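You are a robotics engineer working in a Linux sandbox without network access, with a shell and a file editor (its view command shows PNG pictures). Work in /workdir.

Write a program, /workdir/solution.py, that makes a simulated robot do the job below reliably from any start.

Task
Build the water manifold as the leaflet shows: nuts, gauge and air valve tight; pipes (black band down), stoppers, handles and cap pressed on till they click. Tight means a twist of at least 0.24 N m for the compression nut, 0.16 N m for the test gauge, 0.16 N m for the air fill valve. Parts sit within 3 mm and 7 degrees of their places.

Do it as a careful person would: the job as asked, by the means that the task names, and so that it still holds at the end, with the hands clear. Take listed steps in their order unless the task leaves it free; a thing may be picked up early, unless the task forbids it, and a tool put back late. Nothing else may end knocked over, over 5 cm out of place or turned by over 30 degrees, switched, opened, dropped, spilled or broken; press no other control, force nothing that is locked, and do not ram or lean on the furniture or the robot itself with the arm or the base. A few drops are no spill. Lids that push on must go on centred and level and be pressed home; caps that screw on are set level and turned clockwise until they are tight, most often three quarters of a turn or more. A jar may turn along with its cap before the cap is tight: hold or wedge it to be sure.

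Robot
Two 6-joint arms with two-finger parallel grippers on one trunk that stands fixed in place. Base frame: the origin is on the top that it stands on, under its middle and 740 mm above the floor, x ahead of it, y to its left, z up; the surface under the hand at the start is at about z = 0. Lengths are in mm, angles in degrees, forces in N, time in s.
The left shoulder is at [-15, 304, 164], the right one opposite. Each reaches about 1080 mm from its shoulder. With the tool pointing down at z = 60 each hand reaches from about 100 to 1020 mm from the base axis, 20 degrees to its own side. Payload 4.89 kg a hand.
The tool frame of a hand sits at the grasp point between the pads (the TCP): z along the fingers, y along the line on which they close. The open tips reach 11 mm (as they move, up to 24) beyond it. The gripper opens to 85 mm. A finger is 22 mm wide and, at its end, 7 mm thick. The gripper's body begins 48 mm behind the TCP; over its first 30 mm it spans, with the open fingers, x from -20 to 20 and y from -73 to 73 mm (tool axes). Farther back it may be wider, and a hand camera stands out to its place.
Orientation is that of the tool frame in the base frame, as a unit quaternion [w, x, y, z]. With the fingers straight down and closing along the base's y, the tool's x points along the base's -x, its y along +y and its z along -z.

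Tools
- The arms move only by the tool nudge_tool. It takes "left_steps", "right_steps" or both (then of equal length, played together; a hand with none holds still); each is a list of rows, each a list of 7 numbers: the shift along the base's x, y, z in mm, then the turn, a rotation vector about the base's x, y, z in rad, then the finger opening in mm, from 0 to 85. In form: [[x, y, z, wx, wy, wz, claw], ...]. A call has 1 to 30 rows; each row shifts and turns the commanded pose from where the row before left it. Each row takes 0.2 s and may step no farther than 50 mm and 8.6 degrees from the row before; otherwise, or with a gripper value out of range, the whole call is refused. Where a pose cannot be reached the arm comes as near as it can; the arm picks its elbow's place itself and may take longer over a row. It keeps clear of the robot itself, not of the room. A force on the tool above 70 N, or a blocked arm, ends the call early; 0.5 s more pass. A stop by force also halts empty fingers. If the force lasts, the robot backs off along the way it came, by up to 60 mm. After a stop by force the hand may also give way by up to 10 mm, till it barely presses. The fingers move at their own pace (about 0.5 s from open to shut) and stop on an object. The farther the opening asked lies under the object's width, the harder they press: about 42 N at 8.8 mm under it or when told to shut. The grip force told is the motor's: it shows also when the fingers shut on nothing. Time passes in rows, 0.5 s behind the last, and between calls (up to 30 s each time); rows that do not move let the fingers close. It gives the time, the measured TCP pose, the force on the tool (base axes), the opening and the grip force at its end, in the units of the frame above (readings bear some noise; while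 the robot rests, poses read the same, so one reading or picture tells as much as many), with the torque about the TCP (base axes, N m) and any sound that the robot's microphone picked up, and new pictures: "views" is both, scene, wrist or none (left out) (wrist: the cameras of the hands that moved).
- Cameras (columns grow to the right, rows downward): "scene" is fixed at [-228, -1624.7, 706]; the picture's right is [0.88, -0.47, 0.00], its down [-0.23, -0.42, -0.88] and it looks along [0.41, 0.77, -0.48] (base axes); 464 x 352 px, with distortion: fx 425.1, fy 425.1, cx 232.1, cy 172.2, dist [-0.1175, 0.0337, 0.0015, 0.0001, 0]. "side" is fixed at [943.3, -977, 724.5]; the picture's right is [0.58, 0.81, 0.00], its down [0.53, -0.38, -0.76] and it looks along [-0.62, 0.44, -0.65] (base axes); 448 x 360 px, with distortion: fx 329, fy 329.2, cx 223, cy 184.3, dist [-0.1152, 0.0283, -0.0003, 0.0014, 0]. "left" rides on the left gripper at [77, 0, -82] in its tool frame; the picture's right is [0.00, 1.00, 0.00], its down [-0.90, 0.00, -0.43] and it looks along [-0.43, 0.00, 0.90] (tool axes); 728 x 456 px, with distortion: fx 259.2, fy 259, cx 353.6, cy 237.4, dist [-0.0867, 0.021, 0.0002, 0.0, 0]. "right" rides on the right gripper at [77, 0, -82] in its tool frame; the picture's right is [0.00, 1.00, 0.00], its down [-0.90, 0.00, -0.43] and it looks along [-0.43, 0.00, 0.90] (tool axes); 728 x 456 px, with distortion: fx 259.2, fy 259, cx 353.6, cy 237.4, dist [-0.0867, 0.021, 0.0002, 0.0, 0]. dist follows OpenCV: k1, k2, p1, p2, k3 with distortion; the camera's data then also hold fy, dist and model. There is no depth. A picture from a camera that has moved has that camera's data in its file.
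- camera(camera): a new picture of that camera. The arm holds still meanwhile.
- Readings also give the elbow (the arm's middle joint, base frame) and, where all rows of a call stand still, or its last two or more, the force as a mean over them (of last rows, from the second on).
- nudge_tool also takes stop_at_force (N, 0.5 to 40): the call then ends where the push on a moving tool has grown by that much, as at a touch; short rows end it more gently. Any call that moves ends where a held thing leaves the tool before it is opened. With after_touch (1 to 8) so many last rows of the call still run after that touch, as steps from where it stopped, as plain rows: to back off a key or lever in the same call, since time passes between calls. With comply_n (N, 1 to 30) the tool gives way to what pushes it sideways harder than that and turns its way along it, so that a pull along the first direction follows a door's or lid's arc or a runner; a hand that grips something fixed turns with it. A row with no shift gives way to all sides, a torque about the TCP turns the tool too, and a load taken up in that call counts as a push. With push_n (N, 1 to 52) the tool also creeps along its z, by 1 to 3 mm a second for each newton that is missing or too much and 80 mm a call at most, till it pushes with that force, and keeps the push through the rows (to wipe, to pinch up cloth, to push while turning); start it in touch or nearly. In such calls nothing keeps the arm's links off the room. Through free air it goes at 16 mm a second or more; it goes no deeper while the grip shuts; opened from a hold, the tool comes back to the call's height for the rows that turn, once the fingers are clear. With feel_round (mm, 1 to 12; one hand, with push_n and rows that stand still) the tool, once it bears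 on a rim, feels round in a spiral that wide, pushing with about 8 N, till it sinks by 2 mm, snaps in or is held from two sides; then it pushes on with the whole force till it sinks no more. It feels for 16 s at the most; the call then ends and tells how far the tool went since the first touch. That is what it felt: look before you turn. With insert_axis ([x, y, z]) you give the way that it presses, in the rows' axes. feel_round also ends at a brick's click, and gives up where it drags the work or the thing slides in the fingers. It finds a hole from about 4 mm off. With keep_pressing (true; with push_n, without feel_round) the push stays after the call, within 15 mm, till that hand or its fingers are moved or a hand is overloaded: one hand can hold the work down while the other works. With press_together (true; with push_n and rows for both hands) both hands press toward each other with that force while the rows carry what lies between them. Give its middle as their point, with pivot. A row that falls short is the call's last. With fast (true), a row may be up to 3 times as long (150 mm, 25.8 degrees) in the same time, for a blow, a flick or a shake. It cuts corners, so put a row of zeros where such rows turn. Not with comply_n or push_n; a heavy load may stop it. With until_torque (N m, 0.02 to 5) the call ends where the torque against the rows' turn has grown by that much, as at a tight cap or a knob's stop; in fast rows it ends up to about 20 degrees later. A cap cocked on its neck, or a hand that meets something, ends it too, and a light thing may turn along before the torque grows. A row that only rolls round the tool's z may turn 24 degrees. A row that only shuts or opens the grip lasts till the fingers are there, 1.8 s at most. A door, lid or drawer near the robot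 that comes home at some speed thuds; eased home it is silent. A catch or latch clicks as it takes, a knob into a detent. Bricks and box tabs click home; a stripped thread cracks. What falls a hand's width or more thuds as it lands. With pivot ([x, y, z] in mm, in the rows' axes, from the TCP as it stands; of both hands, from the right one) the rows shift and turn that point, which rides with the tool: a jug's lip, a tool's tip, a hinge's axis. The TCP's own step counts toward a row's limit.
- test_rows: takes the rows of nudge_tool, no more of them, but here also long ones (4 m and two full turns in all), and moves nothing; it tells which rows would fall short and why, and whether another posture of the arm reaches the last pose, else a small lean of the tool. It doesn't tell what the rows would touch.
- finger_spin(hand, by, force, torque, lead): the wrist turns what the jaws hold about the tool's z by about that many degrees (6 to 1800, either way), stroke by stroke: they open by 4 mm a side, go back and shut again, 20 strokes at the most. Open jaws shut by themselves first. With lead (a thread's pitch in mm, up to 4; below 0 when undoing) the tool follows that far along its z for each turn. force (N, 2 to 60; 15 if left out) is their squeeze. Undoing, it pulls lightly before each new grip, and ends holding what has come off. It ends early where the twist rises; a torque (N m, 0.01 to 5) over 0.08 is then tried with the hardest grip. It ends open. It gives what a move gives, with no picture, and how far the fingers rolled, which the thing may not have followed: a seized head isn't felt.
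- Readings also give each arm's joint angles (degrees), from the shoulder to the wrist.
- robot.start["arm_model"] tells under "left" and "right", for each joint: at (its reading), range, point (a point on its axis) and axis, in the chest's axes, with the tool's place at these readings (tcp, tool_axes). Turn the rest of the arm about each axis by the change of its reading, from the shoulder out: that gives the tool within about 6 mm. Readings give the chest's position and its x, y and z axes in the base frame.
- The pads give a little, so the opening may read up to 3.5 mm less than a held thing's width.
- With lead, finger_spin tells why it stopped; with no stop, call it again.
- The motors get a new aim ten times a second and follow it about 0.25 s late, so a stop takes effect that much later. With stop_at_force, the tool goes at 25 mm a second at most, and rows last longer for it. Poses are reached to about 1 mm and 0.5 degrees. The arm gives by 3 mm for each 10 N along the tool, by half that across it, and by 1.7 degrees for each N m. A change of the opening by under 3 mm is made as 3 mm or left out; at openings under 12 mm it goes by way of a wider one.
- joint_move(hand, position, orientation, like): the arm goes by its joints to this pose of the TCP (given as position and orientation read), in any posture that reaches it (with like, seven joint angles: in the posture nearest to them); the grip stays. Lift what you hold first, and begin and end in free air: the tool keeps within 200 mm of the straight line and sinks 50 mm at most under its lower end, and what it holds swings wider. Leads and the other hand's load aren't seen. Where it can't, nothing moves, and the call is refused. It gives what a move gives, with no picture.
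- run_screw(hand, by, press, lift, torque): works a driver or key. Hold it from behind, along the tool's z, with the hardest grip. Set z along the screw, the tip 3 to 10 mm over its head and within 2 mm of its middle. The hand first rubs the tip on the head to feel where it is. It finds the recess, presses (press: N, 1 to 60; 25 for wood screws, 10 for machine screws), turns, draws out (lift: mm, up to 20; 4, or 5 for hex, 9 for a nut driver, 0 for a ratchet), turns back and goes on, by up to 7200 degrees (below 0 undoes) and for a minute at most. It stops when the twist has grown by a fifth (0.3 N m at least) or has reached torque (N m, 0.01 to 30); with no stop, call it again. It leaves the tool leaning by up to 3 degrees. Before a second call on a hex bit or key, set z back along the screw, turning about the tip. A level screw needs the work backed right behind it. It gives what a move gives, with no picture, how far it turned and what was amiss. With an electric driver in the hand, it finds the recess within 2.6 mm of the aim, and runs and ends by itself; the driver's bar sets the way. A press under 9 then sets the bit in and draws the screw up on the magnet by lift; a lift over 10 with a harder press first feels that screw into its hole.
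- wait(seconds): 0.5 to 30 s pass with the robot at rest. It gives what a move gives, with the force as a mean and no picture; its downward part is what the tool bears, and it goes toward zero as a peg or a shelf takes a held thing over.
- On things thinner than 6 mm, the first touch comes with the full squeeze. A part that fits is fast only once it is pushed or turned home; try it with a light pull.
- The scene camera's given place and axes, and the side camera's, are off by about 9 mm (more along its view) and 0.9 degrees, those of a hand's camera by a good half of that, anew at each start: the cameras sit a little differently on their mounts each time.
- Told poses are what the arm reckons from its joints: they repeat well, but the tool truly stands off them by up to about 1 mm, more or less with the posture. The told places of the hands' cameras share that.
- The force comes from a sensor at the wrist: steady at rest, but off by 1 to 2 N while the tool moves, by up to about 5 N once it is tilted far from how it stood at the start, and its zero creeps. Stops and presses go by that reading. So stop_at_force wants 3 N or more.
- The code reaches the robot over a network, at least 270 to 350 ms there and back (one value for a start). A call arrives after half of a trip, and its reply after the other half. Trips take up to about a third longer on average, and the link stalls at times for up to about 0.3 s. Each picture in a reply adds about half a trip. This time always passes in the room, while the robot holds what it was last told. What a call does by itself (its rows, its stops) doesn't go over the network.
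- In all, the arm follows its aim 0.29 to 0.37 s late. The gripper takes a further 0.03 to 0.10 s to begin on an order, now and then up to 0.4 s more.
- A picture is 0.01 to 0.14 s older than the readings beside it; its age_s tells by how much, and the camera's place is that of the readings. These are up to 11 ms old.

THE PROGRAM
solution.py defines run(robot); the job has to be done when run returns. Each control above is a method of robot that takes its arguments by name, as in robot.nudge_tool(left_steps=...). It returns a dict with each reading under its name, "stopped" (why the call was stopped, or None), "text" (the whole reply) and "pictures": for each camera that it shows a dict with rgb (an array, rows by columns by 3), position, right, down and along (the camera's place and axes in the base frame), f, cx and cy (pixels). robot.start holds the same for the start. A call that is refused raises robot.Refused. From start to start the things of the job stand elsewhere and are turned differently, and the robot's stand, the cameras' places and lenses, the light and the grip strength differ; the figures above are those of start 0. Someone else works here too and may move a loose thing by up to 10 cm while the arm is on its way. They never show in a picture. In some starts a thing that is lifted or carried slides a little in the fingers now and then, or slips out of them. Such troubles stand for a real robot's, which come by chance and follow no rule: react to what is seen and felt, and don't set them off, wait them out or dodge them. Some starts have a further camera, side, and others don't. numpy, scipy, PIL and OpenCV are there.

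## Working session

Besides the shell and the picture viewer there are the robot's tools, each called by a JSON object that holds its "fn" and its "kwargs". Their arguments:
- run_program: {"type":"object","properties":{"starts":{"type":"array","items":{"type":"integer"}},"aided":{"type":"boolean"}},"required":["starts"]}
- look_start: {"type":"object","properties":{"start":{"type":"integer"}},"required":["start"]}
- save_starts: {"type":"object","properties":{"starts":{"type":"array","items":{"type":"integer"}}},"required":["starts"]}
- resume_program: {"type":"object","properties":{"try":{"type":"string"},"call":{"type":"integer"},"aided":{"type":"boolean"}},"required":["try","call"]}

Start 0 reads:
clock: 0.0
left_position: [474.9, -8.2, 273.9]
left_orientation: [0.0, 0.0, 1.0, 0.0]
left_contact_force: [0.0, 0.0, 0.0]
left_torque: [0.0, 0.0, 0.0]
left_finger_gap: 85.3
left_gripper_force: 0.1
left_joint angles: [32.9, 12.7, 0.0, 86.4, 99.2, 90.0, 32.9]
left_elbow: [135.1, 363.0, 578.9]
right_position: [207.2, -916.5, 324.9]
right_orientation: [0.0, 0.0, 1.0, -0.001]
right_contact_force: [0.0, 0.0, 0.0]
right_torque: [0.0, 0.0, 0.0]
right_finger_gap: 85.3
right_gripper_force: 0.0
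right_joint angles: [-88.5, 1.2, 0.0, 92.1, 93.3, 90.0, -88.4]
right_elbow: [67.0, -428.0, 588.9]
chest position: [0.1, 0.1, 164.0]
chest axes: [[1.0, -0.0002, 0.0], [0.0002, 1.0, 0.0], [0.0, 0.0, 1.0]]
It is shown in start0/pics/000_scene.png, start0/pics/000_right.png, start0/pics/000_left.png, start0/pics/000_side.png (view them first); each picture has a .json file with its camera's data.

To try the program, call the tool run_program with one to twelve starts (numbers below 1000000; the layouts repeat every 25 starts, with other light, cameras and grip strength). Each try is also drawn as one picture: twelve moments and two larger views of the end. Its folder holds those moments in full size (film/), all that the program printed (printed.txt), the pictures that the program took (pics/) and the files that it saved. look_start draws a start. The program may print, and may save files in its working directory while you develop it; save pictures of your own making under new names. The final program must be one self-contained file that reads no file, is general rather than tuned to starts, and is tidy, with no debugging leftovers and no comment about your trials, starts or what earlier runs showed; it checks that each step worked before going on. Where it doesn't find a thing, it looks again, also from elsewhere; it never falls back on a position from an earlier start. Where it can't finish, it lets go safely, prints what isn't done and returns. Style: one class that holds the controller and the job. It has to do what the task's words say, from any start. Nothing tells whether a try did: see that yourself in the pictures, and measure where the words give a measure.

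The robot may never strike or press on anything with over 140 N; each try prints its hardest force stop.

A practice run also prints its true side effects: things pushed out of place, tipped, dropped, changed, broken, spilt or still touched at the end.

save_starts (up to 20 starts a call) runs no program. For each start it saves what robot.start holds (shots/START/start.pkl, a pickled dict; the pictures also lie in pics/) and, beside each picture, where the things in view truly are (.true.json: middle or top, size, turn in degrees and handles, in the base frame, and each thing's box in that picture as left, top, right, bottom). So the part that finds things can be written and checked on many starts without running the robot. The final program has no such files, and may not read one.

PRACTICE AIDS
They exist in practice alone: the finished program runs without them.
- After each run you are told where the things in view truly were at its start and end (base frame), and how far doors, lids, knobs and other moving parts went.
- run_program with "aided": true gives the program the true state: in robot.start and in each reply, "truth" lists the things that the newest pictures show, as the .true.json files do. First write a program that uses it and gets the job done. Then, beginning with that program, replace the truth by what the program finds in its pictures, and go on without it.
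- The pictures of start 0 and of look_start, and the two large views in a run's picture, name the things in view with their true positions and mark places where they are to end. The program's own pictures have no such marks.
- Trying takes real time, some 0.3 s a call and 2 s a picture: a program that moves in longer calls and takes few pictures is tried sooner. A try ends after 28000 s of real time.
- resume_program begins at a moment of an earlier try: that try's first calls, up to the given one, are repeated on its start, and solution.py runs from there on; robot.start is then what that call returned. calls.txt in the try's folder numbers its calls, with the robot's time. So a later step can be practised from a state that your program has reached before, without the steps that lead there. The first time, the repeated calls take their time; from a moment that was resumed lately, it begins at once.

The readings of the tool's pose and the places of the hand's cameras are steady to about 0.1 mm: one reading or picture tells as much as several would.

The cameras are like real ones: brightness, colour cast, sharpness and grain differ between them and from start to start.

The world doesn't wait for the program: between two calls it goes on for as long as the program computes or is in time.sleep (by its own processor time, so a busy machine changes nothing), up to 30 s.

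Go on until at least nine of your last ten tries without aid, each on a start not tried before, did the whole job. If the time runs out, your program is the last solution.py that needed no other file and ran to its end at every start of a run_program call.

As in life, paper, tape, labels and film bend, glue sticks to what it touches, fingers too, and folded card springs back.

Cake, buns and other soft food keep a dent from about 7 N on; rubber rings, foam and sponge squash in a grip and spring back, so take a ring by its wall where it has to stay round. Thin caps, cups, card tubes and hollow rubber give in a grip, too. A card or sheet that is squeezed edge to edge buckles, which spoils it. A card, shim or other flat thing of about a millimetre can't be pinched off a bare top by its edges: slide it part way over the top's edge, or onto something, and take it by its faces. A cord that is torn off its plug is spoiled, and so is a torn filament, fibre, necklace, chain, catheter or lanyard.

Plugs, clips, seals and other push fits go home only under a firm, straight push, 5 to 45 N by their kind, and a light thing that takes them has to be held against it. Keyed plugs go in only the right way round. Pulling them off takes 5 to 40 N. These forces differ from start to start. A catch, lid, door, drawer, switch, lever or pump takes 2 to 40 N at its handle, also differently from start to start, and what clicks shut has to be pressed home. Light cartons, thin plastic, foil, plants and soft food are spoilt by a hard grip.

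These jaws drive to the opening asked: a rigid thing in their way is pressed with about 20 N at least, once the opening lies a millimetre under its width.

```bash
cd /workdir; ls -laR . | head -50; cat start0/pics/*.json | head -150; nproc; free -g; python3 -c "import cv2, scipy, numpy; print(cv2.__version__, scipy.__version__, numpy.__version__)"; pip list 2>/dev/null
```

```text
.:
total 16
drwxr-xr-x  4 agent agent 4096 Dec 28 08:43 .
drwxr-xr-x 22 root  root  4096 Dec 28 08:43 ..
drwxr-xr-x  2 agent agent 4096 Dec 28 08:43 pics
drwxr-xr-x  3 agent agent 4096 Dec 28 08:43 start0

./pics:
total 8
drwxr-xr-x 2 agent agent 4096 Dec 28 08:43 .
drwxr-xr-x 4 agent agent 4096 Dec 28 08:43 ..

./start0:
total 12
drwxr-xr-x 3 agent agent 4096 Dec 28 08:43 .
drwxr-xr-x 4 agent agent 4096 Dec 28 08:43 ..
drwxr-xr-x 2 agent agent 4096 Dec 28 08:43 pics

./start0/pics:
total 1420
drwxr-xr-x 2 agent agent   4096 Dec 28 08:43 .
drwxr-xr-x 3 agent agent   4096 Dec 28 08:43 ..
-rw-r--r-- 1 agent agent    267 Jan  1  1970 000_left.json
-rw-r--r-- 1 agent agent 479050 Jan  1  1970 000_left.png
-rw-r--r-- 1 agent agent    269 Jan  1  1970 000_right.json
-rw-r--r-- 1 agent agent 439205 Jan  1  1970 000_right.png
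-rw-r--r-- 1 agent agent    276 Jan  1  1970 000_scene.json
-rw-r--r-- 1 agent agent 256921 Jan  1  1970 000_scene.png
-rw-r--r-- 1 agent agent    274 Jan  1  1970 000_side.json
-rw-r--r-- 1 agent agent 248470 Jan  1  1970 000_side.png
{"position": [397.0, -8.4, 355.8], "right": [0.0019, 1.0, -0.0004], "down": [0.9021, -0.0016, 0.4315], "along": [0.4315, -0.0011, -0.9021], "f": 259.2, "cx": 353.6, "cy": 237.4, "fy": 259.0, "dist": [-0.0867, 0.021, 0.0002, 0.0, 0], "model": "radial", "age_s": 0.092}{"position": [130.7, -916.0, 405.8], "right": [0.0023, 1.0, -0.0013], "down": [0.9021, -0.0015, 0.4314], "along": [0.4314, -0.0021, -0.9021], "f": 259.2, "cx": 353.6, "cy": 237.4, "fy": 259.0, "dist": [-0.0867, 0.021, 0.0002, 0.0, 0], "model": "radial", "age_s": 0.074}{"position": [-228.0, -1624.7, 706.0], "right": [0.8835, -0.4684, 0.0], "down": [-0.2251, -0.4247, -0.8769], "along": [0.4107, 0.7748, -0.4807], "f": 425.1, "cx": 232.1, "cy": 172.2, "fy": 425.1, "dist": [-0.1175, 0.0337, 0.0015, 0.0001, 0], "model": "radial", "age_s": 0.082}{"position": [943.3, -977.0, 724.5], "right": [0.5818, 0.8134, 0.0], "down": [0.5298, -0.3789, -0.7588], "along": [-0.6172, 0.4414, -0.6513], "f": 329.0, "cx": 223.0, "cy": 184.3, "fy": 329.2, "dist": [-0.1152, 0.0283, -0.0003, 0.0014, 0], "model": "radial", "age_s": 0.088}2
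               total        used        free      shared  buff/cache   available
Mem:               3           0           3           0           0           3
Swap:              0           0           0
4.12.0 1.16.1 2.3.5
```

View /workdir/start0/pics/000_scene.png

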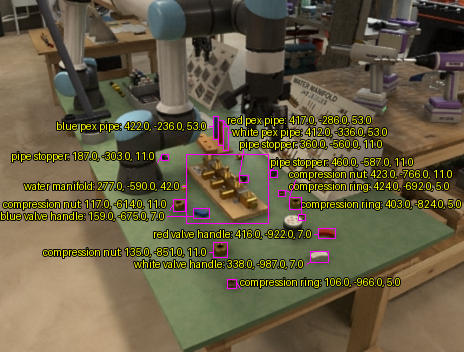

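View /workdir/start0/pics/000_right.png

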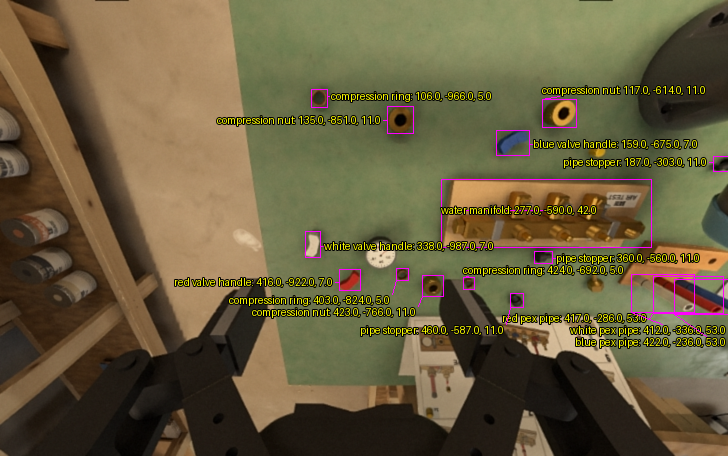

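View /workdir/start0/pics/000_left.png

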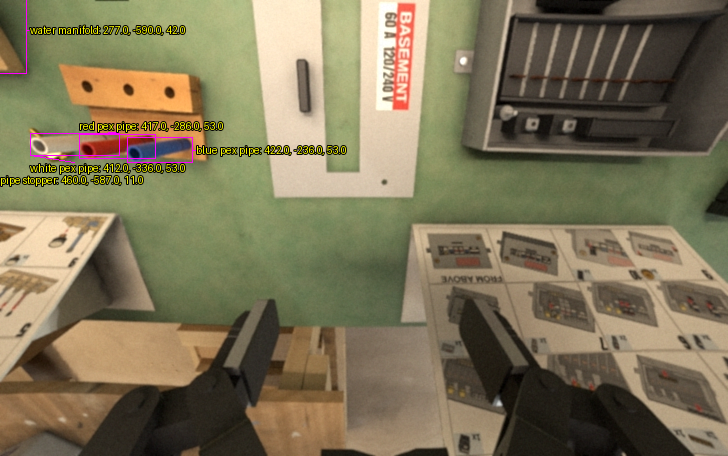

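View /workdir/start0/pics/000_side.png

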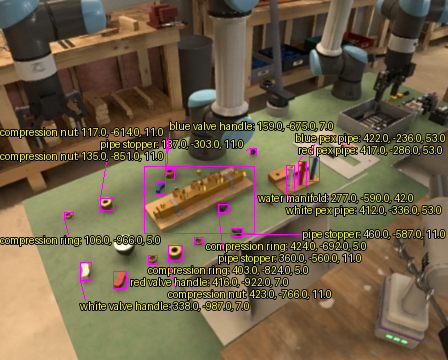

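{"fn": "save_starts", "kwargs": {"starts": [0,1,2,3,4,5,6,7,8,9,10,11,12,13,14,15,16,17,18,19]}}

```text
shots/0: start.pkl, pics/000_scene.true.json, pics/000_right.true.json, pics/000_left.true.json, pics/000_side.true.json
shots/1: start.pkl, pics/000_scene.true.json, pics/000_right.true.json, pics/000_left.true.json, pics/000_side.true.json
shots/2: start.pkl, pics/000_scene.true.json, pics/000_right.true.json, pics/000_left.true.json, pics/000_side.true.json
shots/3: start.pkl, pics/000_scene.true.json, pics/000_right.true.json, pics/000_left.true.json, pics/000_side.true.json
shots/4: start.pkl, pics/000_scene.true.json, pics/000_right.true.json, pics/000_left.true.json, pics/000_side.true.json
shots/5: start.pkl, pics/000_scene.true.json, pics/000_right.true.json, pics/000_left.true.json, pics/000_side.true.json
shots/6: start.pkl, pics/000_scene.true.json, pics/000_right.true.json, pics/000_left.true.json, pics/000_side.true.json
shots/7: start.pkl, pics/000_scene.true.json, pics/000_right.true.json, pics/000_left.true.json, pics/000_side.true.json
shots/8: start.pkl, pics/000_scene.true.json, pics/000_right.true.json, pics/000_left.true.json, pics/000_side.true.json
shots/9: start.pkl, pics/000_scene.true.json, pics/000_right.true.json, pics/000_left.true.json, pics/000_side.true.json
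shots/10: start.pkl, pics/000_scene.true.json, pics/000_right.true.json, pics/000_left.true.json, pics/000_side.true.json
shots/11: start.pkl, pics/000_scene.true.json, pics/000_right.true.json, pics/000_left.true.json, pics/000_side.true.json
shots/12: start.pkl, pics/000_scene.true.json, pics/000_right.true.json, pics/000_left.true.json, pics/000_side.true.json
shots/13: start.pkl, pics/000_scene.true.json, pics/000_right.true.json, pics/000_left.true.json, pics/000_side.true.json
shots/14: start.pkl, pics/000_scene.true.json, pics/000_right.true.json, pics/000_left.true.json, pics/000_side.true.json
shots/15: start.pkl, pics/000_scene.true.json, pics/000_right.true.json, pics/000_left.true.json, pics/000_side.true.json
shots/16: start.pkl, pics/000_scene.true.json, pics/000_right.true.json, pics/000_left.true.json, pics/000_side.true.json
shots/17: start.pkl, pics/000_scene.true.json, pics/000_right.true.json, pics/000_left.true.json, pics/000_side.true.json
shots/18: start.pkl, pics/000_scene.true.json, pics/000_right.true.json, pics/000_left.true.json, pics/000_side.true.json
shots/19: start.pkl, pics/000_scene.true.json, pics/000_right.true.json, pics/000_left.true.json, pics/000_side.true.json
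```

{"fn": "save_starts", "kwargs": {"starts": [20,21,22,23,24]}}

```text
shots/20: start.pkl, pics/000_scene.true.json, pics/000_right.true.json, pics/000_left.true.json, pics/000_side.true.json
shots/21: start.pkl, pics/000_scene.true.json, pics/000_right.true.json, pics/000_left.true.json, pics/000_side.true.json
shots/22: start.pkl, pics/000_scene.true.json, pics/000_right.true.json, pics/000_left.true.json, pics/000_side.true.json
shots/23: start.pkl, pics/000_scene.true.json, pics/000_right.true.json, pics/000_left.true.json, pics/000_side.true.json
shots/24: start.pkl, pics/000_scene.true.json, pics/000_right.true.json, pics/000_left.true.json, pics/000_side.true.json
```

```bash
cd /workdir; ls -R shots/0; for c in scene right left side; do echo == $c; python3 -c "
import json
d=json.load(open('shots/0/pics/000_$c.true.json'))
if isinstance(d,dict):
    for k,v in d.items():
        if isinstance(v,list):
            print(k)
            for x in v: print('  ',x)
        else: print(k,v)
else:
    for x in d: print(x)
"; done; python3 -c "
import pickle
d=pickle.load(open('shots/0/start.pkl','rb'))
for k,v in d.items():
    if k=='pictures':
        for c,p in v.items(): print(c,{a:(b if a!='rgb' else b.shape) for a,b in p.items()})
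    else: print(k,':',v)
"
```

```text
shots/0:
pics
start.pkl

shots/0/pics:
000_left.json
000_left.png
000_left.true.json
000_right.json
000_right.png
000_right.true.json
000_scene.json
000_scene.png
000_scene.true.json
000_side.json
000_side.png
000_side.true.json
== scene
time_s 0.0
things
   {'name': 'water manifold', 'centre': [277.0, -590.0, 42.0], 'size': [340.0, 115.0, 84.0], 'yaw': -90.0, 'tilt': 0, 'foot_top_z': [0.0, 84.0], 'box': [186, 154, 268, 223]}
   {'name': 'compression ring', 'centre': [403.0, -824.0, 5.0], 'size': [20.0, 20.0, 9.0], 'yaw': 83.0, 'tilt': 0, 'foot_top_z': [0.0, 9.0], 'box': [298, 214, 305, 220]}
   {'name': 'compression ring', 'centre': [106.0, -966.0, 5.0], 'size': [20.0, 20.0, 9.0], 'yaw': -158.0, 'tilt': 0, 'foot_top_z': [0.0, 9.0], 'box': [227, 279, 236, 288]}
   {'name': 'compression ring', 'centre': [424.0, -692.0, 5.0], 'size': [20.0, 20.0, 9.0], 'yaw': 156.0, 'tilt': 0, 'foot_top_z': [0.0, 9.0], 'box': [278, 190, 285, 196]}
   {'name': 'red pex pipe', 'centre': [417.0, -286.0, 53.0], 'size': [15.0, 15.0, 90.0], 'yaw': -96.0, 'tilt': 0, 'foot_top_z': [8.0, 98.0], 'box': [218, 120, 223, 145]}
   {'name': 'compression nut', 'centre': [135.0, -851.0, 11.0], 'size': [31.0, 31.0, 22.0], 'yaw': 139.0, 'tilt': 0, 'foot_top_z': [0.0, 22.0], 'box': [213, 242, 227, 257]}
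   {'name': 'pipe stopper', 'centre': [360.0, -560.0, 11.0], 'size': [21.0, 21.0, 27.0], 'yaw': 96.0, 'tilt': 90, 'foot_top_z': [0.0, 21.0], 'box': [239, 175, 248, 182]}
   {'name': 'red valve handle', 'centre': [416.0, -922.0, 7.0], 'size': [42.0, 14.0, 19.0], 'yaw': -43.0, 'tilt': 90, 'foot_top_z': [0.0, 14.0], 'box': [318, 228, 335, 238]}
   {'name': 'white pex pipe', 'centre': [412.0, -336.0, 53.0], 'size': [15.0, 15.0, 90.0], 'yaw': -96.0, 'tilt': 0, 'foot_top_z': [8.0, 98.0], 'box': [223, 126, 228, 150]}
   {'name': 'compression nut', 'centre': [423.0, -766.0, 11.0], 'size': [31.0, 31.0, 22.0], 'yaw': 120.0, 'tilt': 0, 'foot_top_z': [0.0, 22.0], 'box': [289, 197, 301, 209]}
   {'name': 'pipe stopper', 'centre': [187.0, -303.0, 11.0], 'size': [21.0, 21.0, 27.0], 'yaw': -66.0, 'tilt': 90, 'foot_top_z': [0.0, 21.0], 'box': [161, 154, 168, 160]}
   {'name': 'white valve handle', 'centre': [338.0, -987.0, 7.0], 'size': [42.0, 14.0, 19.0], 'yaw': -15.0, 'tilt': 90, 'foot_top_z': [0.0, 14.0], 'box': [310, 251, 328, 262]}
   {'name': 'blue pex pipe', 'centre': [422.0, -236.0, 53.0], 'size': [15.0, 15.0, 90.0], 'yaw': -96.0, 'tilt': 0, 'foot_top_z': [8.0, 98.0], 'box': [213, 116, 218, 139]}
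   {'name': 'compression nut', 'centre': [117.0, -614.0, 11.0], 'size': [31.0, 31.0, 22.0], 'yaw': 14.0, 'tilt': 0, 'foot_top_z': [0.0, 22.0], 'box': [173, 199, 185, 211]}
   {'name': 'pipe stopper', 'centre': [460.0, -587.0, 11.0], 'size': [21.0, 21.0, 27.0], 'yaw': -143.0, 'tilt': 90, 'foot_top_z': [0.0, 21.0], 'box': [270, 170, 277, 177]}
   {'name': 'blue valve handle', 'centre': [159.0, -675.0, 7.0], 'size': [42.0, 14.0, 19.0], 'yaw': 124.0, 'tilt': 90, 'foot_top_z': [0.0, 14.0], 'box': [193, 208, 209, 218]}
== right
time_s 0.0
things
   {'name': 'water manifold', 'centre': [277.0, -590.0, 42.0], 'size': [340.0, 115.0, 84.0], 'yaw': -90.0, 'tilt': 0, 'foot_top_z': [0.0, 84.0], 'box': [441, 179, 651, 247]}
   {'name': 'compression ring', 'centre': [403.0, -824.0, 5.0], 'size': [20.0, 20.0, 9.0], 'yaw': 83.0, 'tilt': 0, 'foot_top_z': [0.0, 9.0], 'box': [396, 268, 408, 280]}
   {'name': 'compression ring', 'centre': [106.0, -966.0, 5.0], 'size': [20.0, 20.0, 9.0], 'yaw': -158.0, 'tilt': 0, 'foot_top_z': [0.0, 9.0], 'box': [311, 89, 327, 107]}
   {'name': 'compression ring', 'centre': [424.0, -692.0, 5.0], 'size': [20.0, 20.0, 9.0], 'yaw': 156.0, 'tilt': 0, 'foot_top_z': [0.0, 9.0], 'box': [463, 277, 474, 289]}
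   {'name': 'red pex pipe', 'centre': [417.0, -286.0, 53.0], 'size': [15.0, 15.0, 90.0], 'yaw': -96.0, 'tilt': 0, 'foot_top_z': [8.0, 98.0], 'box': [653, 276, 723, 313]}
   {'name': 'compression nut', 'centre': [135.0, -851.0, 11.0], 'size': [31.0, 31.0, 22.0], 'yaw': 139.0, 'tilt': 0, 'foot_top_z': [0.0, 22.0], 'box': [387, 106, 413, 133]}
   {'name': 'pipe stopper', 'centre': [360.0, -560.0, 11.0], 'size': [21.0, 21.0, 27.0], 'yaw': 96.0, 'tilt': 90, 'foot_top_z': [0.0, 21.0], 'box': [534, 251, 552, 263]}
   {'name': 'red valve handle', 'centre': [416.0, -922.0, 7.0], 'size': [42.0, 14.0, 19.0], 'yaw': -43.0, 'tilt': 90, 'foot_top_z': [0.0, 14.0], 'box': [339, 269, 360, 290]}
   {'name': 'white pex pipe', 'centre': [412.0, -336.0, 53.0], 'size': [15.0, 15.0, 90.0], 'yaw': -96.0, 'tilt': 0, 'foot_top_z': [8.0, 98.0], 'box': [631, 274, 694, 312]}
   {'name': 'compression nut', 'centre': [423.0, -766.0, 11.0], 'size': [31.0, 31.0, 22.0], 'yaw': 120.0, 'tilt': 0, 'foot_top_z': [0.0, 22.0], 'box': [422, 275, 443, 296]}
   {'name': 'pipe stopper', 'centre': [187.0, -303.0, 11.0], 'size': [21.0, 21.0, 27.0], 'yaw': -66.0, 'tilt': 90, 'foot_top_z': [0.0, 21.0], 'box': [713, 156, 739, 171]}
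   {'name': 'white valve handle', 'centre': [338.0, -987.0, 7.0], 'size': [42.0, 14.0, 19.0], 'yaw': -15.0, 'tilt': 90, 'foot_top_z': [0.0, 14.0], 'box': [305, 231, 320, 257]}
   {'name': 'blue pex pipe', 'centre': [422.0, -236.0, 53.0], 'size': [15.0, 15.0, 90.0], 'yaw': -96.0, 'tilt': 0, 'foot_top_z': [8.0, 98.0], 'box': [674, 279, 739, 314]}
   {'name': 'compression nut', 'centre': [117.0, -614.0, 11.0], 'size': [31.0, 31.0, 22.0], 'yaw': 14.0, 'tilt': 0, 'foot_top_z': [0.0, 22.0], 'box': [542, 99, 576, 127]}
   {'name': 'pipe stopper', 'centre': [460.0, -587.0, 11.0], 'size': [21.0, 21.0, 27.0], 'yaw': -143.0, 'tilt': 90, 'foot_top_z': [0.0, 21.0], 'box': [510, 293, 523, 307]}
   {'name': 'blue valve handle', 'centre': [159.0, -675.0, 7.0], 'size': [42.0, 14.0, 19.0], 'yaw': 124.0, 'tilt': 90, 'foot_top_z': [0.0, 14.0], 'box': [496, 130, 529, 155]}
== left
time_s 0.0
things
   {'name': 'water manifold', 'centre': [277.0, -590.0, 42.0], 'size': [340.0, 115.0, 84.0], 'yaw': -90.0, 'tilt': 0, 'foot_top_z': [0.0, 84.0], 'box': [-49, -13, 26, 73]}
   {'name': 'compression ring', 'centre': [403.0, -824.0, 5.0], 'size': [20.0, 20.0, 9.0], 'yaw': 83.0, 'tilt': 0, 'foot_top_z': [0.0, 9.0]}
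   {'name': 'compression ring', 'centre': [106.0, -966.0, 5.0], 'size': [20.0, 20.0, 9.0], 'yaw': -158.0, 'tilt': 0, 'foot_top_z': [0.0, 9.0]}
   {'name': 'compression ring', 'centre': [424.0, -692.0, 5.0], 'size': [20.0, 20.0, 9.0], 'yaw': 156.0, 'tilt': 0, 'foot_top_z': [0.0, 9.0]}
   {'name': 'red pex pipe', 'centre': [417.0, -286.0, 53.0], 'size': [15.0, 15.0, 90.0], 'yaw': -96.0, 'tilt': 0, 'foot_top_z': [8.0, 98.0], 'box': [79, 134, 155, 158]}
   {'name': 'compression nut', 'centre': [135.0, -851.0, 11.0], 'size': [31.0, 31.0, 22.0], 'yaw': 139.0, 'tilt': 0, 'foot_top_z': [0.0, 22.0]}
   {'name': 'pipe stopper', 'centre': [360.0, -560.0, 11.0], 'size': [21.0, 21.0, 27.0], 'yaw': 96.0, 'tilt': 90, 'foot_top_z': [0.0, 21.0]}
   {'name': 'red valve handle', 'centre': [416.0, -922.0, 7.0], 'size': [42.0, 14.0, 19.0], 'yaw': -43.0, 'tilt': 90, 'foot_top_z': [0.0, 14.0]}
   {'name': 'white pex pipe', 'centre': [412.0, -336.0, 53.0], 'size': [15.0, 15.0, 90.0], 'yaw': -96.0, 'tilt': 0, 'foot_top_z': [8.0, 98.0], 'box': [30, 133, 119, 155]}
   {'name': 'compression nut', 'centre': [423.0, -766.0, 11.0], 'size': [31.0, 31.0, 22.0], 'yaw': 120.0, 'tilt': 0, 'foot_top_z': [0.0, 22.0]}
   {'name': 'pipe stopper', 'centre': [187.0, -303.0, 11.0], 'size': [21.0, 21.0, 27.0], 'yaw': -66.0, 'tilt': 90, 'foot_top_z': [0.0, 21.0]}
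   {'name': 'white valve handle', 'centre': [338.0, -987.0, 7.0], 'size': [42.0, 14.0, 19.0], 'yaw': -15.0, 'tilt': 90, 'foot_top_z': [0.0, 14.0]}
   {'name': 'blue pex pipe', 'centre': [422.0, -236.0, 53.0], 'size': [15.0, 15.0, 90.0], 'yaw': -96.0, 'tilt': 0, 'foot_top_z': [8.0, 98.0], 'box': [127, 137, 192, 162]}
   {'name': 'compression nut', 'centre': [117.0, -614.0, 11.0], 'size': [31.0, 31.0, 22.0], 'yaw': 14.0, 'tilt': 0, 'foot_top_z': [0.0, 22.0]}
   {'name': 'pipe stopper', 'centre': [460.0, -587.0, 11.0], 'size': [21.0, 21.0, 27.0], 'yaw': -143.0, 'tilt': 90, 'foot_top_z': [0.0, 21.0], 'box': [-31, 176, -24, 185]}
   {'name': 'blue valve handle', 'centre': [159.0, -675.0, 7.0], 'size': [42.0, 14.0, 19.0], 'yaw': 124.0, 'tilt': 90, 'foot_top_z': [0.0, 14.0]}
== side
time_s 0.0
things
   {'name': 'water manifold', 'centre': [277.0, -590.0, 42.0], 'size': [340.0, 115.0, 84.0], 'yaw': -90.0, 'tilt': 0, 'foot_top_z': [0.0, 84.0], 'box': [144, 166, 254, 233]}
   {'name': 'compression ring', 'centre': [403.0, -824.0, 5.0], 'size': [20.0, 20.0, 9.0], 'yaw': 83.0, 'tilt': 0, 'foot_top_z': [0.0, 9.0], 'box': [148, 255, 157, 264]}
   {'name': 'compression ring', 'centre': [106.0, -966.0, 5.0], 'size': [20.0, 20.0, 9.0], 'yaw': -158.0, 'tilt': 0, 'foot_top_z': [0.0, 9.0], 'box': [64, 212, 73, 219]}
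   {'name': 'compression ring', 'centre': [424.0, -692.0, 5.0], 'size': [20.0, 20.0, 9.0], 'yaw': 156.0, 'tilt': 0, 'foot_top_z': [0.0, 9.0], 'box': [194, 237, 202, 245]}
   {'name': 'red pex pipe', 'centre': [417.0, -286.0, 53.0], 'size': [15.0, 15.0, 90.0], 'yaw': -96.0, 'tilt': 0, 'foot_top_z': [8.0, 98.0], 'box': [298, 161, 306, 185]}
   {'name': 'compression nut', 'centre': [135.0, -851.0, 11.0], 'size': [31.0, 31.0, 22.0], 'yaw': 139.0, 'tilt': 0, 'foot_top_z': [0.0, 22.0], 'box': [100, 198, 113, 210]}
   {'name': 'pipe stopper', 'centre': [360.0, -560.0, 11.0], 'size': [21.0, 21.0, 27.0], 'yaw': 96.0, 'tilt': 90, 'foot_top_z': [0.0, 21.0], 'box': [218, 204, 228, 212]}
   {'name': 'red valve handle', 'centre': [416.0, -922.0, 7.0], 'size': [42.0, 14.0, 19.0], 'yaw': -43.0, 'tilt': 90, 'foot_top_z': [0.0, 14.0], 'box': [113, 271, 126, 288]}
   {'name': 'white pex pipe', 'centre': [412.0, -336.0, 53.0], 'size': [15.0, 15.0, 90.0], 'yaw': -96.0, 'tilt': 0, 'foot_top_z': [8.0, 98.0], 'box': [286, 165, 294, 191]}
   {'name': 'compression nut', 'centre': [423.0, -766.0, 11.0], 'size': [31.0, 31.0, 22.0], 'yaw': 120.0, 'tilt': 0, 'foot_top_z': [0.0, 22.0], 'box': [168, 245, 182, 260]}
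   {'name': 'pipe stopper', 'centre': [187.0, -303.0, 11.0], 'size': [21.0, 21.0, 27.0], 'yaw': -66.0, 'tilt': 90, 'foot_top_z': [0.0, 21.0], 'box': [250, 148, 256, 155]}
   {'name': 'white valve handle', 'centre': [338.0, -987.0, 7.0], 'size': [42.0, 14.0, 19.0], 'yaw': -15.0, 'tilt': 90, 'foot_top_z': [0.0, 14.0], 'box': [80, 262, 91, 280]}
   {'name': 'blue pex pipe', 'centre': [422.0, -236.0, 53.0], 'size': [15.0, 15.0, 90.0], 'yaw': -96.0, 'tilt': 0, 'foot_top_z': [8.0, 98.0], 'box': [309, 157, 319, 181]}
   {'name': 'compression nut', 'centre': [117.0, -614.0, 11.0], 'size': [31.0, 31.0, 22.0], 'yaw': 14.0, 'tilt': 0, 'foot_top_z': [0.0, 22.0], 'box': [165, 168, 174, 179]}
   {'name': 'pipe stopper', 'centre': [460.0, -587.0, 11.0], 'size': [21.0, 21.0, 27.0], 'yaw': -143.0, 'tilt': 90, 'foot_top_z': [0.0, 21.0], 'box': [231, 228, 242, 236]}
   {'name': 'blue valve handle', 'centre': [159.0, -675.0, 7.0], 'size': [42.0, 14.0, 19.0], 'yaw': 124.0, 'tilt': 90, 'foot_top_z': [0.0, 14.0], 'box': [155, 182, 165, 194]}
stopped : None
text : clock: 0.0
left_position: [474.9, -8.2, 273.9]
left_orientation: [0.0, 0.0, 1.0, 0.0]
left_contact_force: [0.0, 0.0, 0.0]
left_torque: [0.0, 0.0, 0.0]
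left_finger_gap: 85.3
left_gripper_force: 0.1
left_joint angles: [32.9, 12.7, 0.0, 86.4, 99.2, 90.0, 32.9]
left_elbow: [135.1, 363.0, 578.9]
right_position: [207.2, -916.5, 324.9]
right_orientation: [0.0, 0.0, 1.0, -0.001]
right_contact_force: [0.0, 0.0, 0.0]
right_torque: [0.0, 0.0, 0.0]
right_finger_gap: 85.3
right_gripper_force: 0.0
right_joint angles: [-88.5, 1.2, 0.0, 92.1, 93.3, 90.0, -88.4]
right_elbow: [67.0, -428.0, 588.9]
chest position: [0.1, 0.1, 164.0]
chest axes: [[1.0, -0.0002, 0.0], [0.0002, 1.0, 0.0], [0.0, 0.0, 1.0]]
clock : 0.0
left_position : [474.9, -8.2, 273.9]
left_orientation : [0.0, 0.0, 1.0, 0.0]
left_contact_force : [0.0, 0.0, 0.0]
left_torque : [0.0, 0.0, 0.0]
left_finger_gap : 85.3
left_gripper_force : 0.1
left_joint angles : [32.9, 12.7, 0.0, 86.4, 99.2, 90.0, 32.9]
left_elbow : [135.1, 363.0, 578.9]
right_position : [207.2, -916.5, 324.9]
right_orientation : [0.0, 0.0, 1.0, -0.001]
right_contact_force : [0.0, 0.0, 0.0]
right_torque : [0.0, 0.0, 0.0]
right_finger_gap : 85.3
right_gripper_force : 0.0
right_joint angles : [-88.5, 1.2, 0.0, 92.1, 93.3, 90.0, -88.4]
right_elbow : [67.0, -428.0, 588.9]
chest position : [0.1, 0.1, 164.0]
chest axes : [[1.0, -0.0002, 0.0], [0.0002, 1.0, 0.0], [0.0, 0.0, 1.0]]
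scene {'position': array([ -228. , -1624.7,   706. ]), 'right': array([ 0.8835, -0.4684,  0.    ]), 'down': array([-0.2251, -0.4247, -0.8769]), 'along': array([ 0.4107,  0.7748, -0.4807]), 'f': 425.1, 'cx': 232.1, 'cy': 172.2, 'fy': 425.1, 'dist': array([-1.175e-01,  3.370e-02,  1.500e-03,  1.000e-04,  0.000e+00]), 'model': 'radial', 'age_s': 0.082, 'rgb': (352, 464, 3)}
right {'position': array([ 130.7, -916. ,  405.8]), 'right': array([ 0.0023,  1.    , -0.0013]), 'down': array([ 0.9021, -0.0015,  0.4314]), 'along': array([ 0.4314, -0.0021, -0.9021]), 'f': 259.2, 'cx': 353.6, 'cy': 237.4, 'fy': 259.0, 'dist': array([-0.0867,  0.021 ,  0.0002,  0.    ,  0.    ]), 'model': 'radial', 'age_s': 0.074, 'rgb': (456, 728, 3)}
left {'position': array([397. ,  -8.4, 355.8]), 'right': array([ 1.9e-03,  1.0e+00, -4.0e-04]), 'down': array([ 0.9021, -0.0016,  0.4315]), 'along': array([ 0.4315, -0.0011, -0.9021]), 'f': 259.2, 'cx': 353.6, 'cy': 237.4, 'fy': 259.0, 'dist': array([-0.0867,  0.021 ,  0.0002,  0.    ,  0.    ]), 'model': 'radial', 'age_s': 0.092, 'rgb': (456, 728, 3)}
side {'position': array([ 943.3, -977. ,  724.5]), 'right': array([0.5818, 0.8134, 0.    ]), 'down': array([ 0.5298, -0.3789, -0.7588]), 'along': array([-0.6172,  0.4414, -0.6513]), 'f': 329.0, 'cx': 223.0, 'cy': 184.3, 'fy': 329.2, 'dist': array([-0.1152,  0.0283, -0.0003,  0.0014,  0.    ]), 'model': 'radial', 'age_s': 0.088, 'rgb': (360, 448, 3)}
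arm_model : {'left': {'at': [32.91, 12.74, 0.0, 86.44, 99.2, 89.99, 32.9], 'range': [[-170.0, 170.0], [-95.0, 112.0], [0.0, 0.0], [2.0, 164.0], [-66.0, 273.0], [-170.0, 170.0], [-175.0, 175.0]], 'point': [[60.0, 420.0, 0.0], [-15.0, 304.1, 0.0], [-15.0, 304.1, 0.0], [134.9, 363.2, 414.6], [459.8, 153.0, 352.1], [390.8, 46.4, 352.1], [474.7, -8.0, 252.1]], 'axis': [[0.0, 0.0, -1.0], [0.5433, 0.8396, 0.0], [0.0, 0.0, 0.0], [0.5433, 0.8396, 0.0], [-0.5433, -0.8396, 0.0], [0.8396, -0.5433, 0.0004], [-0.0002, 0.0004, 1.0]], 'slides': [False, False, False, False, False, False, False], 'tcp': [474.8, -8.1, 110.1], 'tool_axes': [[-1.0, 0.0001, -0.0002], [0.0001, 1.0, -0.0004], [0.0002, -0.0004, -1.0]]}, 'right': {'at': [-88.47, 1.15, 0.0, 92.09, 93.32, 89.98, -88.44], 'range': [[-170.0, 170.0], [-95.0, 112.0], [0.0, 0.0], [2.0, 164.0], [-66.0, 273.0], [-170.0, 170.0], [-175.0, 175.0]], 'point': [[60.0, -420.0, 0.0], [198.0, -416.3, 0.0], [198.0, -416.3, 0.0], [67.2, -428.3, 425.0], [77.7, -819.6, 402.8], [204.6, -816.2, 402.8], [207.4, -916.3, 302.9]], 'axis': [[0.0, 0.0, 1.0], [0.9996, 0.0267, 0.0], [0.0, 0.0, 0.0], [0.9996, 0.0267, 0.0], [-0.9996, -0.0267, 0.0], [-0.0267, 0.9996, -0.0013], [0.0004, -0.0013, -1.0]], 'slides': [False, False, False, False, False, False, False], 'tcp': [207.4, -916.5, 160.9], 'tool_axes': [[-1.0, 0.0006, -0.0004], [0.0006, 1.0, -0.0013], [0.0004, -0.0013, -1.0]]}}
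```

```bash
cd /workdir; mkdir -p tmp; cat > tools_sheet.py <<'E'
import pickle, cv2, numpy as np, sys
for cam in ['right','scene']:
    ims=[]
    for s in range(25):
        d=pickle.load(open(f'shots/{s}/start.pkl','rb'))
        im=d['pictures'][cam]['rgb'][:,:,::-1].copy()
        cv2.putText(im,str(s),(5,25),0,0.9,(0,255,255),2)
        ims.append(im)
        if cam=='right': print(s,d['right_position'],d['left_position'],list(d['pictures']),im.shape,d['pictures']['right']['f'],d['pictures']['right']['cx'],d['pictures']['right']['cy'],d['pictures']['right']['dist'])
    for k in range(0,25,9):
        sub=ims[k:k+9]
        h=max(i.shape[0] for i in sub); w=max(i.shape[1] for i in sub)
        S=np.zeros((h*3,w*3,3),np.uint8)
        for j,i in enumerate(sub): S[j//3*h:j//3*h+i.shape[0],j%3*w:j%3*w+i.shape[1]]=i
        cv2.imwrite(f'tmp/sheet_{cam}_{k}.png',S)
E
python3 tools_sheet.py
```

```text
0 [207.2, -916.5, 324.9] [474.9, -8.2, 273.9] ['scene', 'right', 'left', 'side'] (456, 728, 3) 259.2 353.6 237.4 [-0.0867  0.021   0.0002  0.      0.    ]
1 [542.1, -143.9, 286.7] [619.9, 414.7, 285.5] ['scene', 'right', 'left', 'side'] (456, 728, 3) 259.2 353.6 237.4 [-0.0867  0.021   0.0002  0.      0.    ]
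2 [575.6, -186.9, 331.9] [567.7, 191.4, 271.8] ['scene', 'right', 'left', 'side'] (456, 728, 3) 259.2 353.6 237.4 [-0.0867  0.021   0.0002  0.      0.    ]
3 [597.3, -281.9, 347.1] [525.4, 197.0, 257.8] ['scene', 'right', 'left', 'side'] (456, 728, 3) 259.2 353.6 237.4 [-0.0867  0.021   0.0002  0.      0.    ]
4 [207.7, -915.7, 264.1] [385.8, -52.0, 326.0] ['scene', 'right', 'left', 'side'] (456, 728, 3) 259.2 353.6 237.4 [-0.0867  0.021   0.0002  0.      0.    ]
5 [267.5, -903.6, 315.0] [474.7, 7.8, 294.1] ['scene', 'right', 'left', 'side'] (456, 728, 3) 259.2 353.6 237.4 [-0.0867  0.021   0.0002  0.      0.    ]
6 [558.0, -53.4, 307.5] [483.9, 444.6, 260.5] ['scene', 'right', 'left', 'side'] (456, 728, 3) 259.2 353.6 237.4 [-0.0867  0.021   0.0002  0.      0.    ]
7 [410.1, -814.3, 286.2] [517.9, 214.3, 265.1] ['scene', 'right', 'left', 'side'] (456, 728, 3) 259.2 353.6 237.4 [-0.0867  0.021   0.0002  0.      0.    ]
8 [273.2, -895.7, 341.9] [559.6, 43.4, 354.0] ['scene', 'right', 'left', 'side'] (456, 728, 3) 259.2 353.6 237.4 [-0.0867  0.021   0.0002  0.      0.    ]
9 [649.5, -243.6, 278.6] [652.3, 305.6, 304.4] ['scene', 'right', 'left', 'side'] (456, 728, 3) 259.2 353.6 237.4 [-0.0867  0.021   0.0002  0.      0.    ]
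10 [546.5, -126.4, 317.4] [542.9, 316.5, 306.8] ['scene', 'right', 'left', 'side'] (456, 728, 3) 259.2 353.6 237.4 [-0.0867  0.021   0.0002  0.      0.    ]
11 [523.5, -202.1, 263.0] [495.2, 263.6, 350.2] ['scene', 'right', 'left', 'side'] (456, 728, 3) 259.2 353.6 237.4 [-0.0867  0.021   0.0002  0.      0.    ]
12 [499.1, -256.8, 273.8] [528.0, 189.9, 294.0] ['scene', 'right', 'left', 'side'] (456, 728, 3) 259.2 353.6 237.4 [-0.0867  0.021   0.0002  0.      0.    ]
13 [553.4, -92.1, 289.0] [487.8, 389.2, 290.2] ['scene', 'right', 'left', 'side'] (456, 728, 3) 259.2 353.6 237.4 [-0.0867  0.021   0.0002  0.      0.    ]
14 [532.7, -176.3, 287.3] [579.7, 361.9, 277.0] ['scene', 'right', 'left', 'side'] (456, 728, 3) 259.2 353.6 237.4 [-0.0867  0.021   0.0002  0.      0.    ]
15 [351.4, -860.7, 316.5] [549.1, 115.0, 292.3] ['scene', 'right', 'left', 'side'] (456, 728, 3) 259.2 353.6 237.4 [-0.0867  0.021   0.0002  0.      0.    ]
16 [558.0, -61.0, 337.8] [460.3, 416.6, 361.7] ['scene', 'right', 'left', 'side'] (456, 728, 3) 259.2 353.6 237.4 [-0.0867  0.021   0.0002  0.      0.    ]
17 [403.4, -649.3, 361.0] [545.9, 316.5, 346.2] ['scene', 'right', 'left', 'side'] (456, 728, 3) 259.2 353.6 237.4 [-0.0867  0.021   0.0002  0.      0.    ]
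18 [562.9, -450.4, 318.1] [554.7, 85.2, 308.3] ['scene', 'right', 'left', 'side'] (456, 728, 3) 259.2 353.6 237.4 [-0.0867  0.021   0.0002  0.      0.    ]
19 [553.6, -91.3, 284.4] [485.1, 357.0, 327.1] ['scene', 'right', 'left', 'side'] (456, 728, 3) 259.2 353.6 237.4 [-0.0867  0.021   0.0002  0.      0.    ]
20 [527.4, -191.1, 295.2] [488.1, 276.8, 352.3] ['scene', 'right', 'left', 'side'] (456, 728, 3) 259.2 353.6 237.4 [-0.0867  0.021   0.0002  0.      0.    ]
21 [550.6, -106.7, 341.1] [601.3, 397.1, 332.1] ['scene', 'right', 'left', 'side'] (456, 728, 3) 259.2 353.6 237.4 [-0.0867  0.021   0.0002  0.      0.    ]
22 [639.9, -227.8, 287.5] [671.0, 265.9, 255.3] ['scene', 'right', 'left', 'side'] (456, 728, 3) 259.2 353.6 237.4 [-0.0867  0.021   0.0002  0.      0.    ]
23 [530.6, -184.3, 290.0] [640.2, 305.0, 271.7] ['scene', 'right', 'left', 'side'] (456, 728, 3) 259.2 353.6 237.4 [-0.0867  0.021   0.0002  0.      0.    ]
24 [559.7, -39.7, 330.0] [457.7, 389.6, 323.3] ['scene', 'right', 'left', 'side'] (456, 728, 3) 259.2 353.6 237.4 [-0.0867  0.021   0.0002  0.      0.    ]
```

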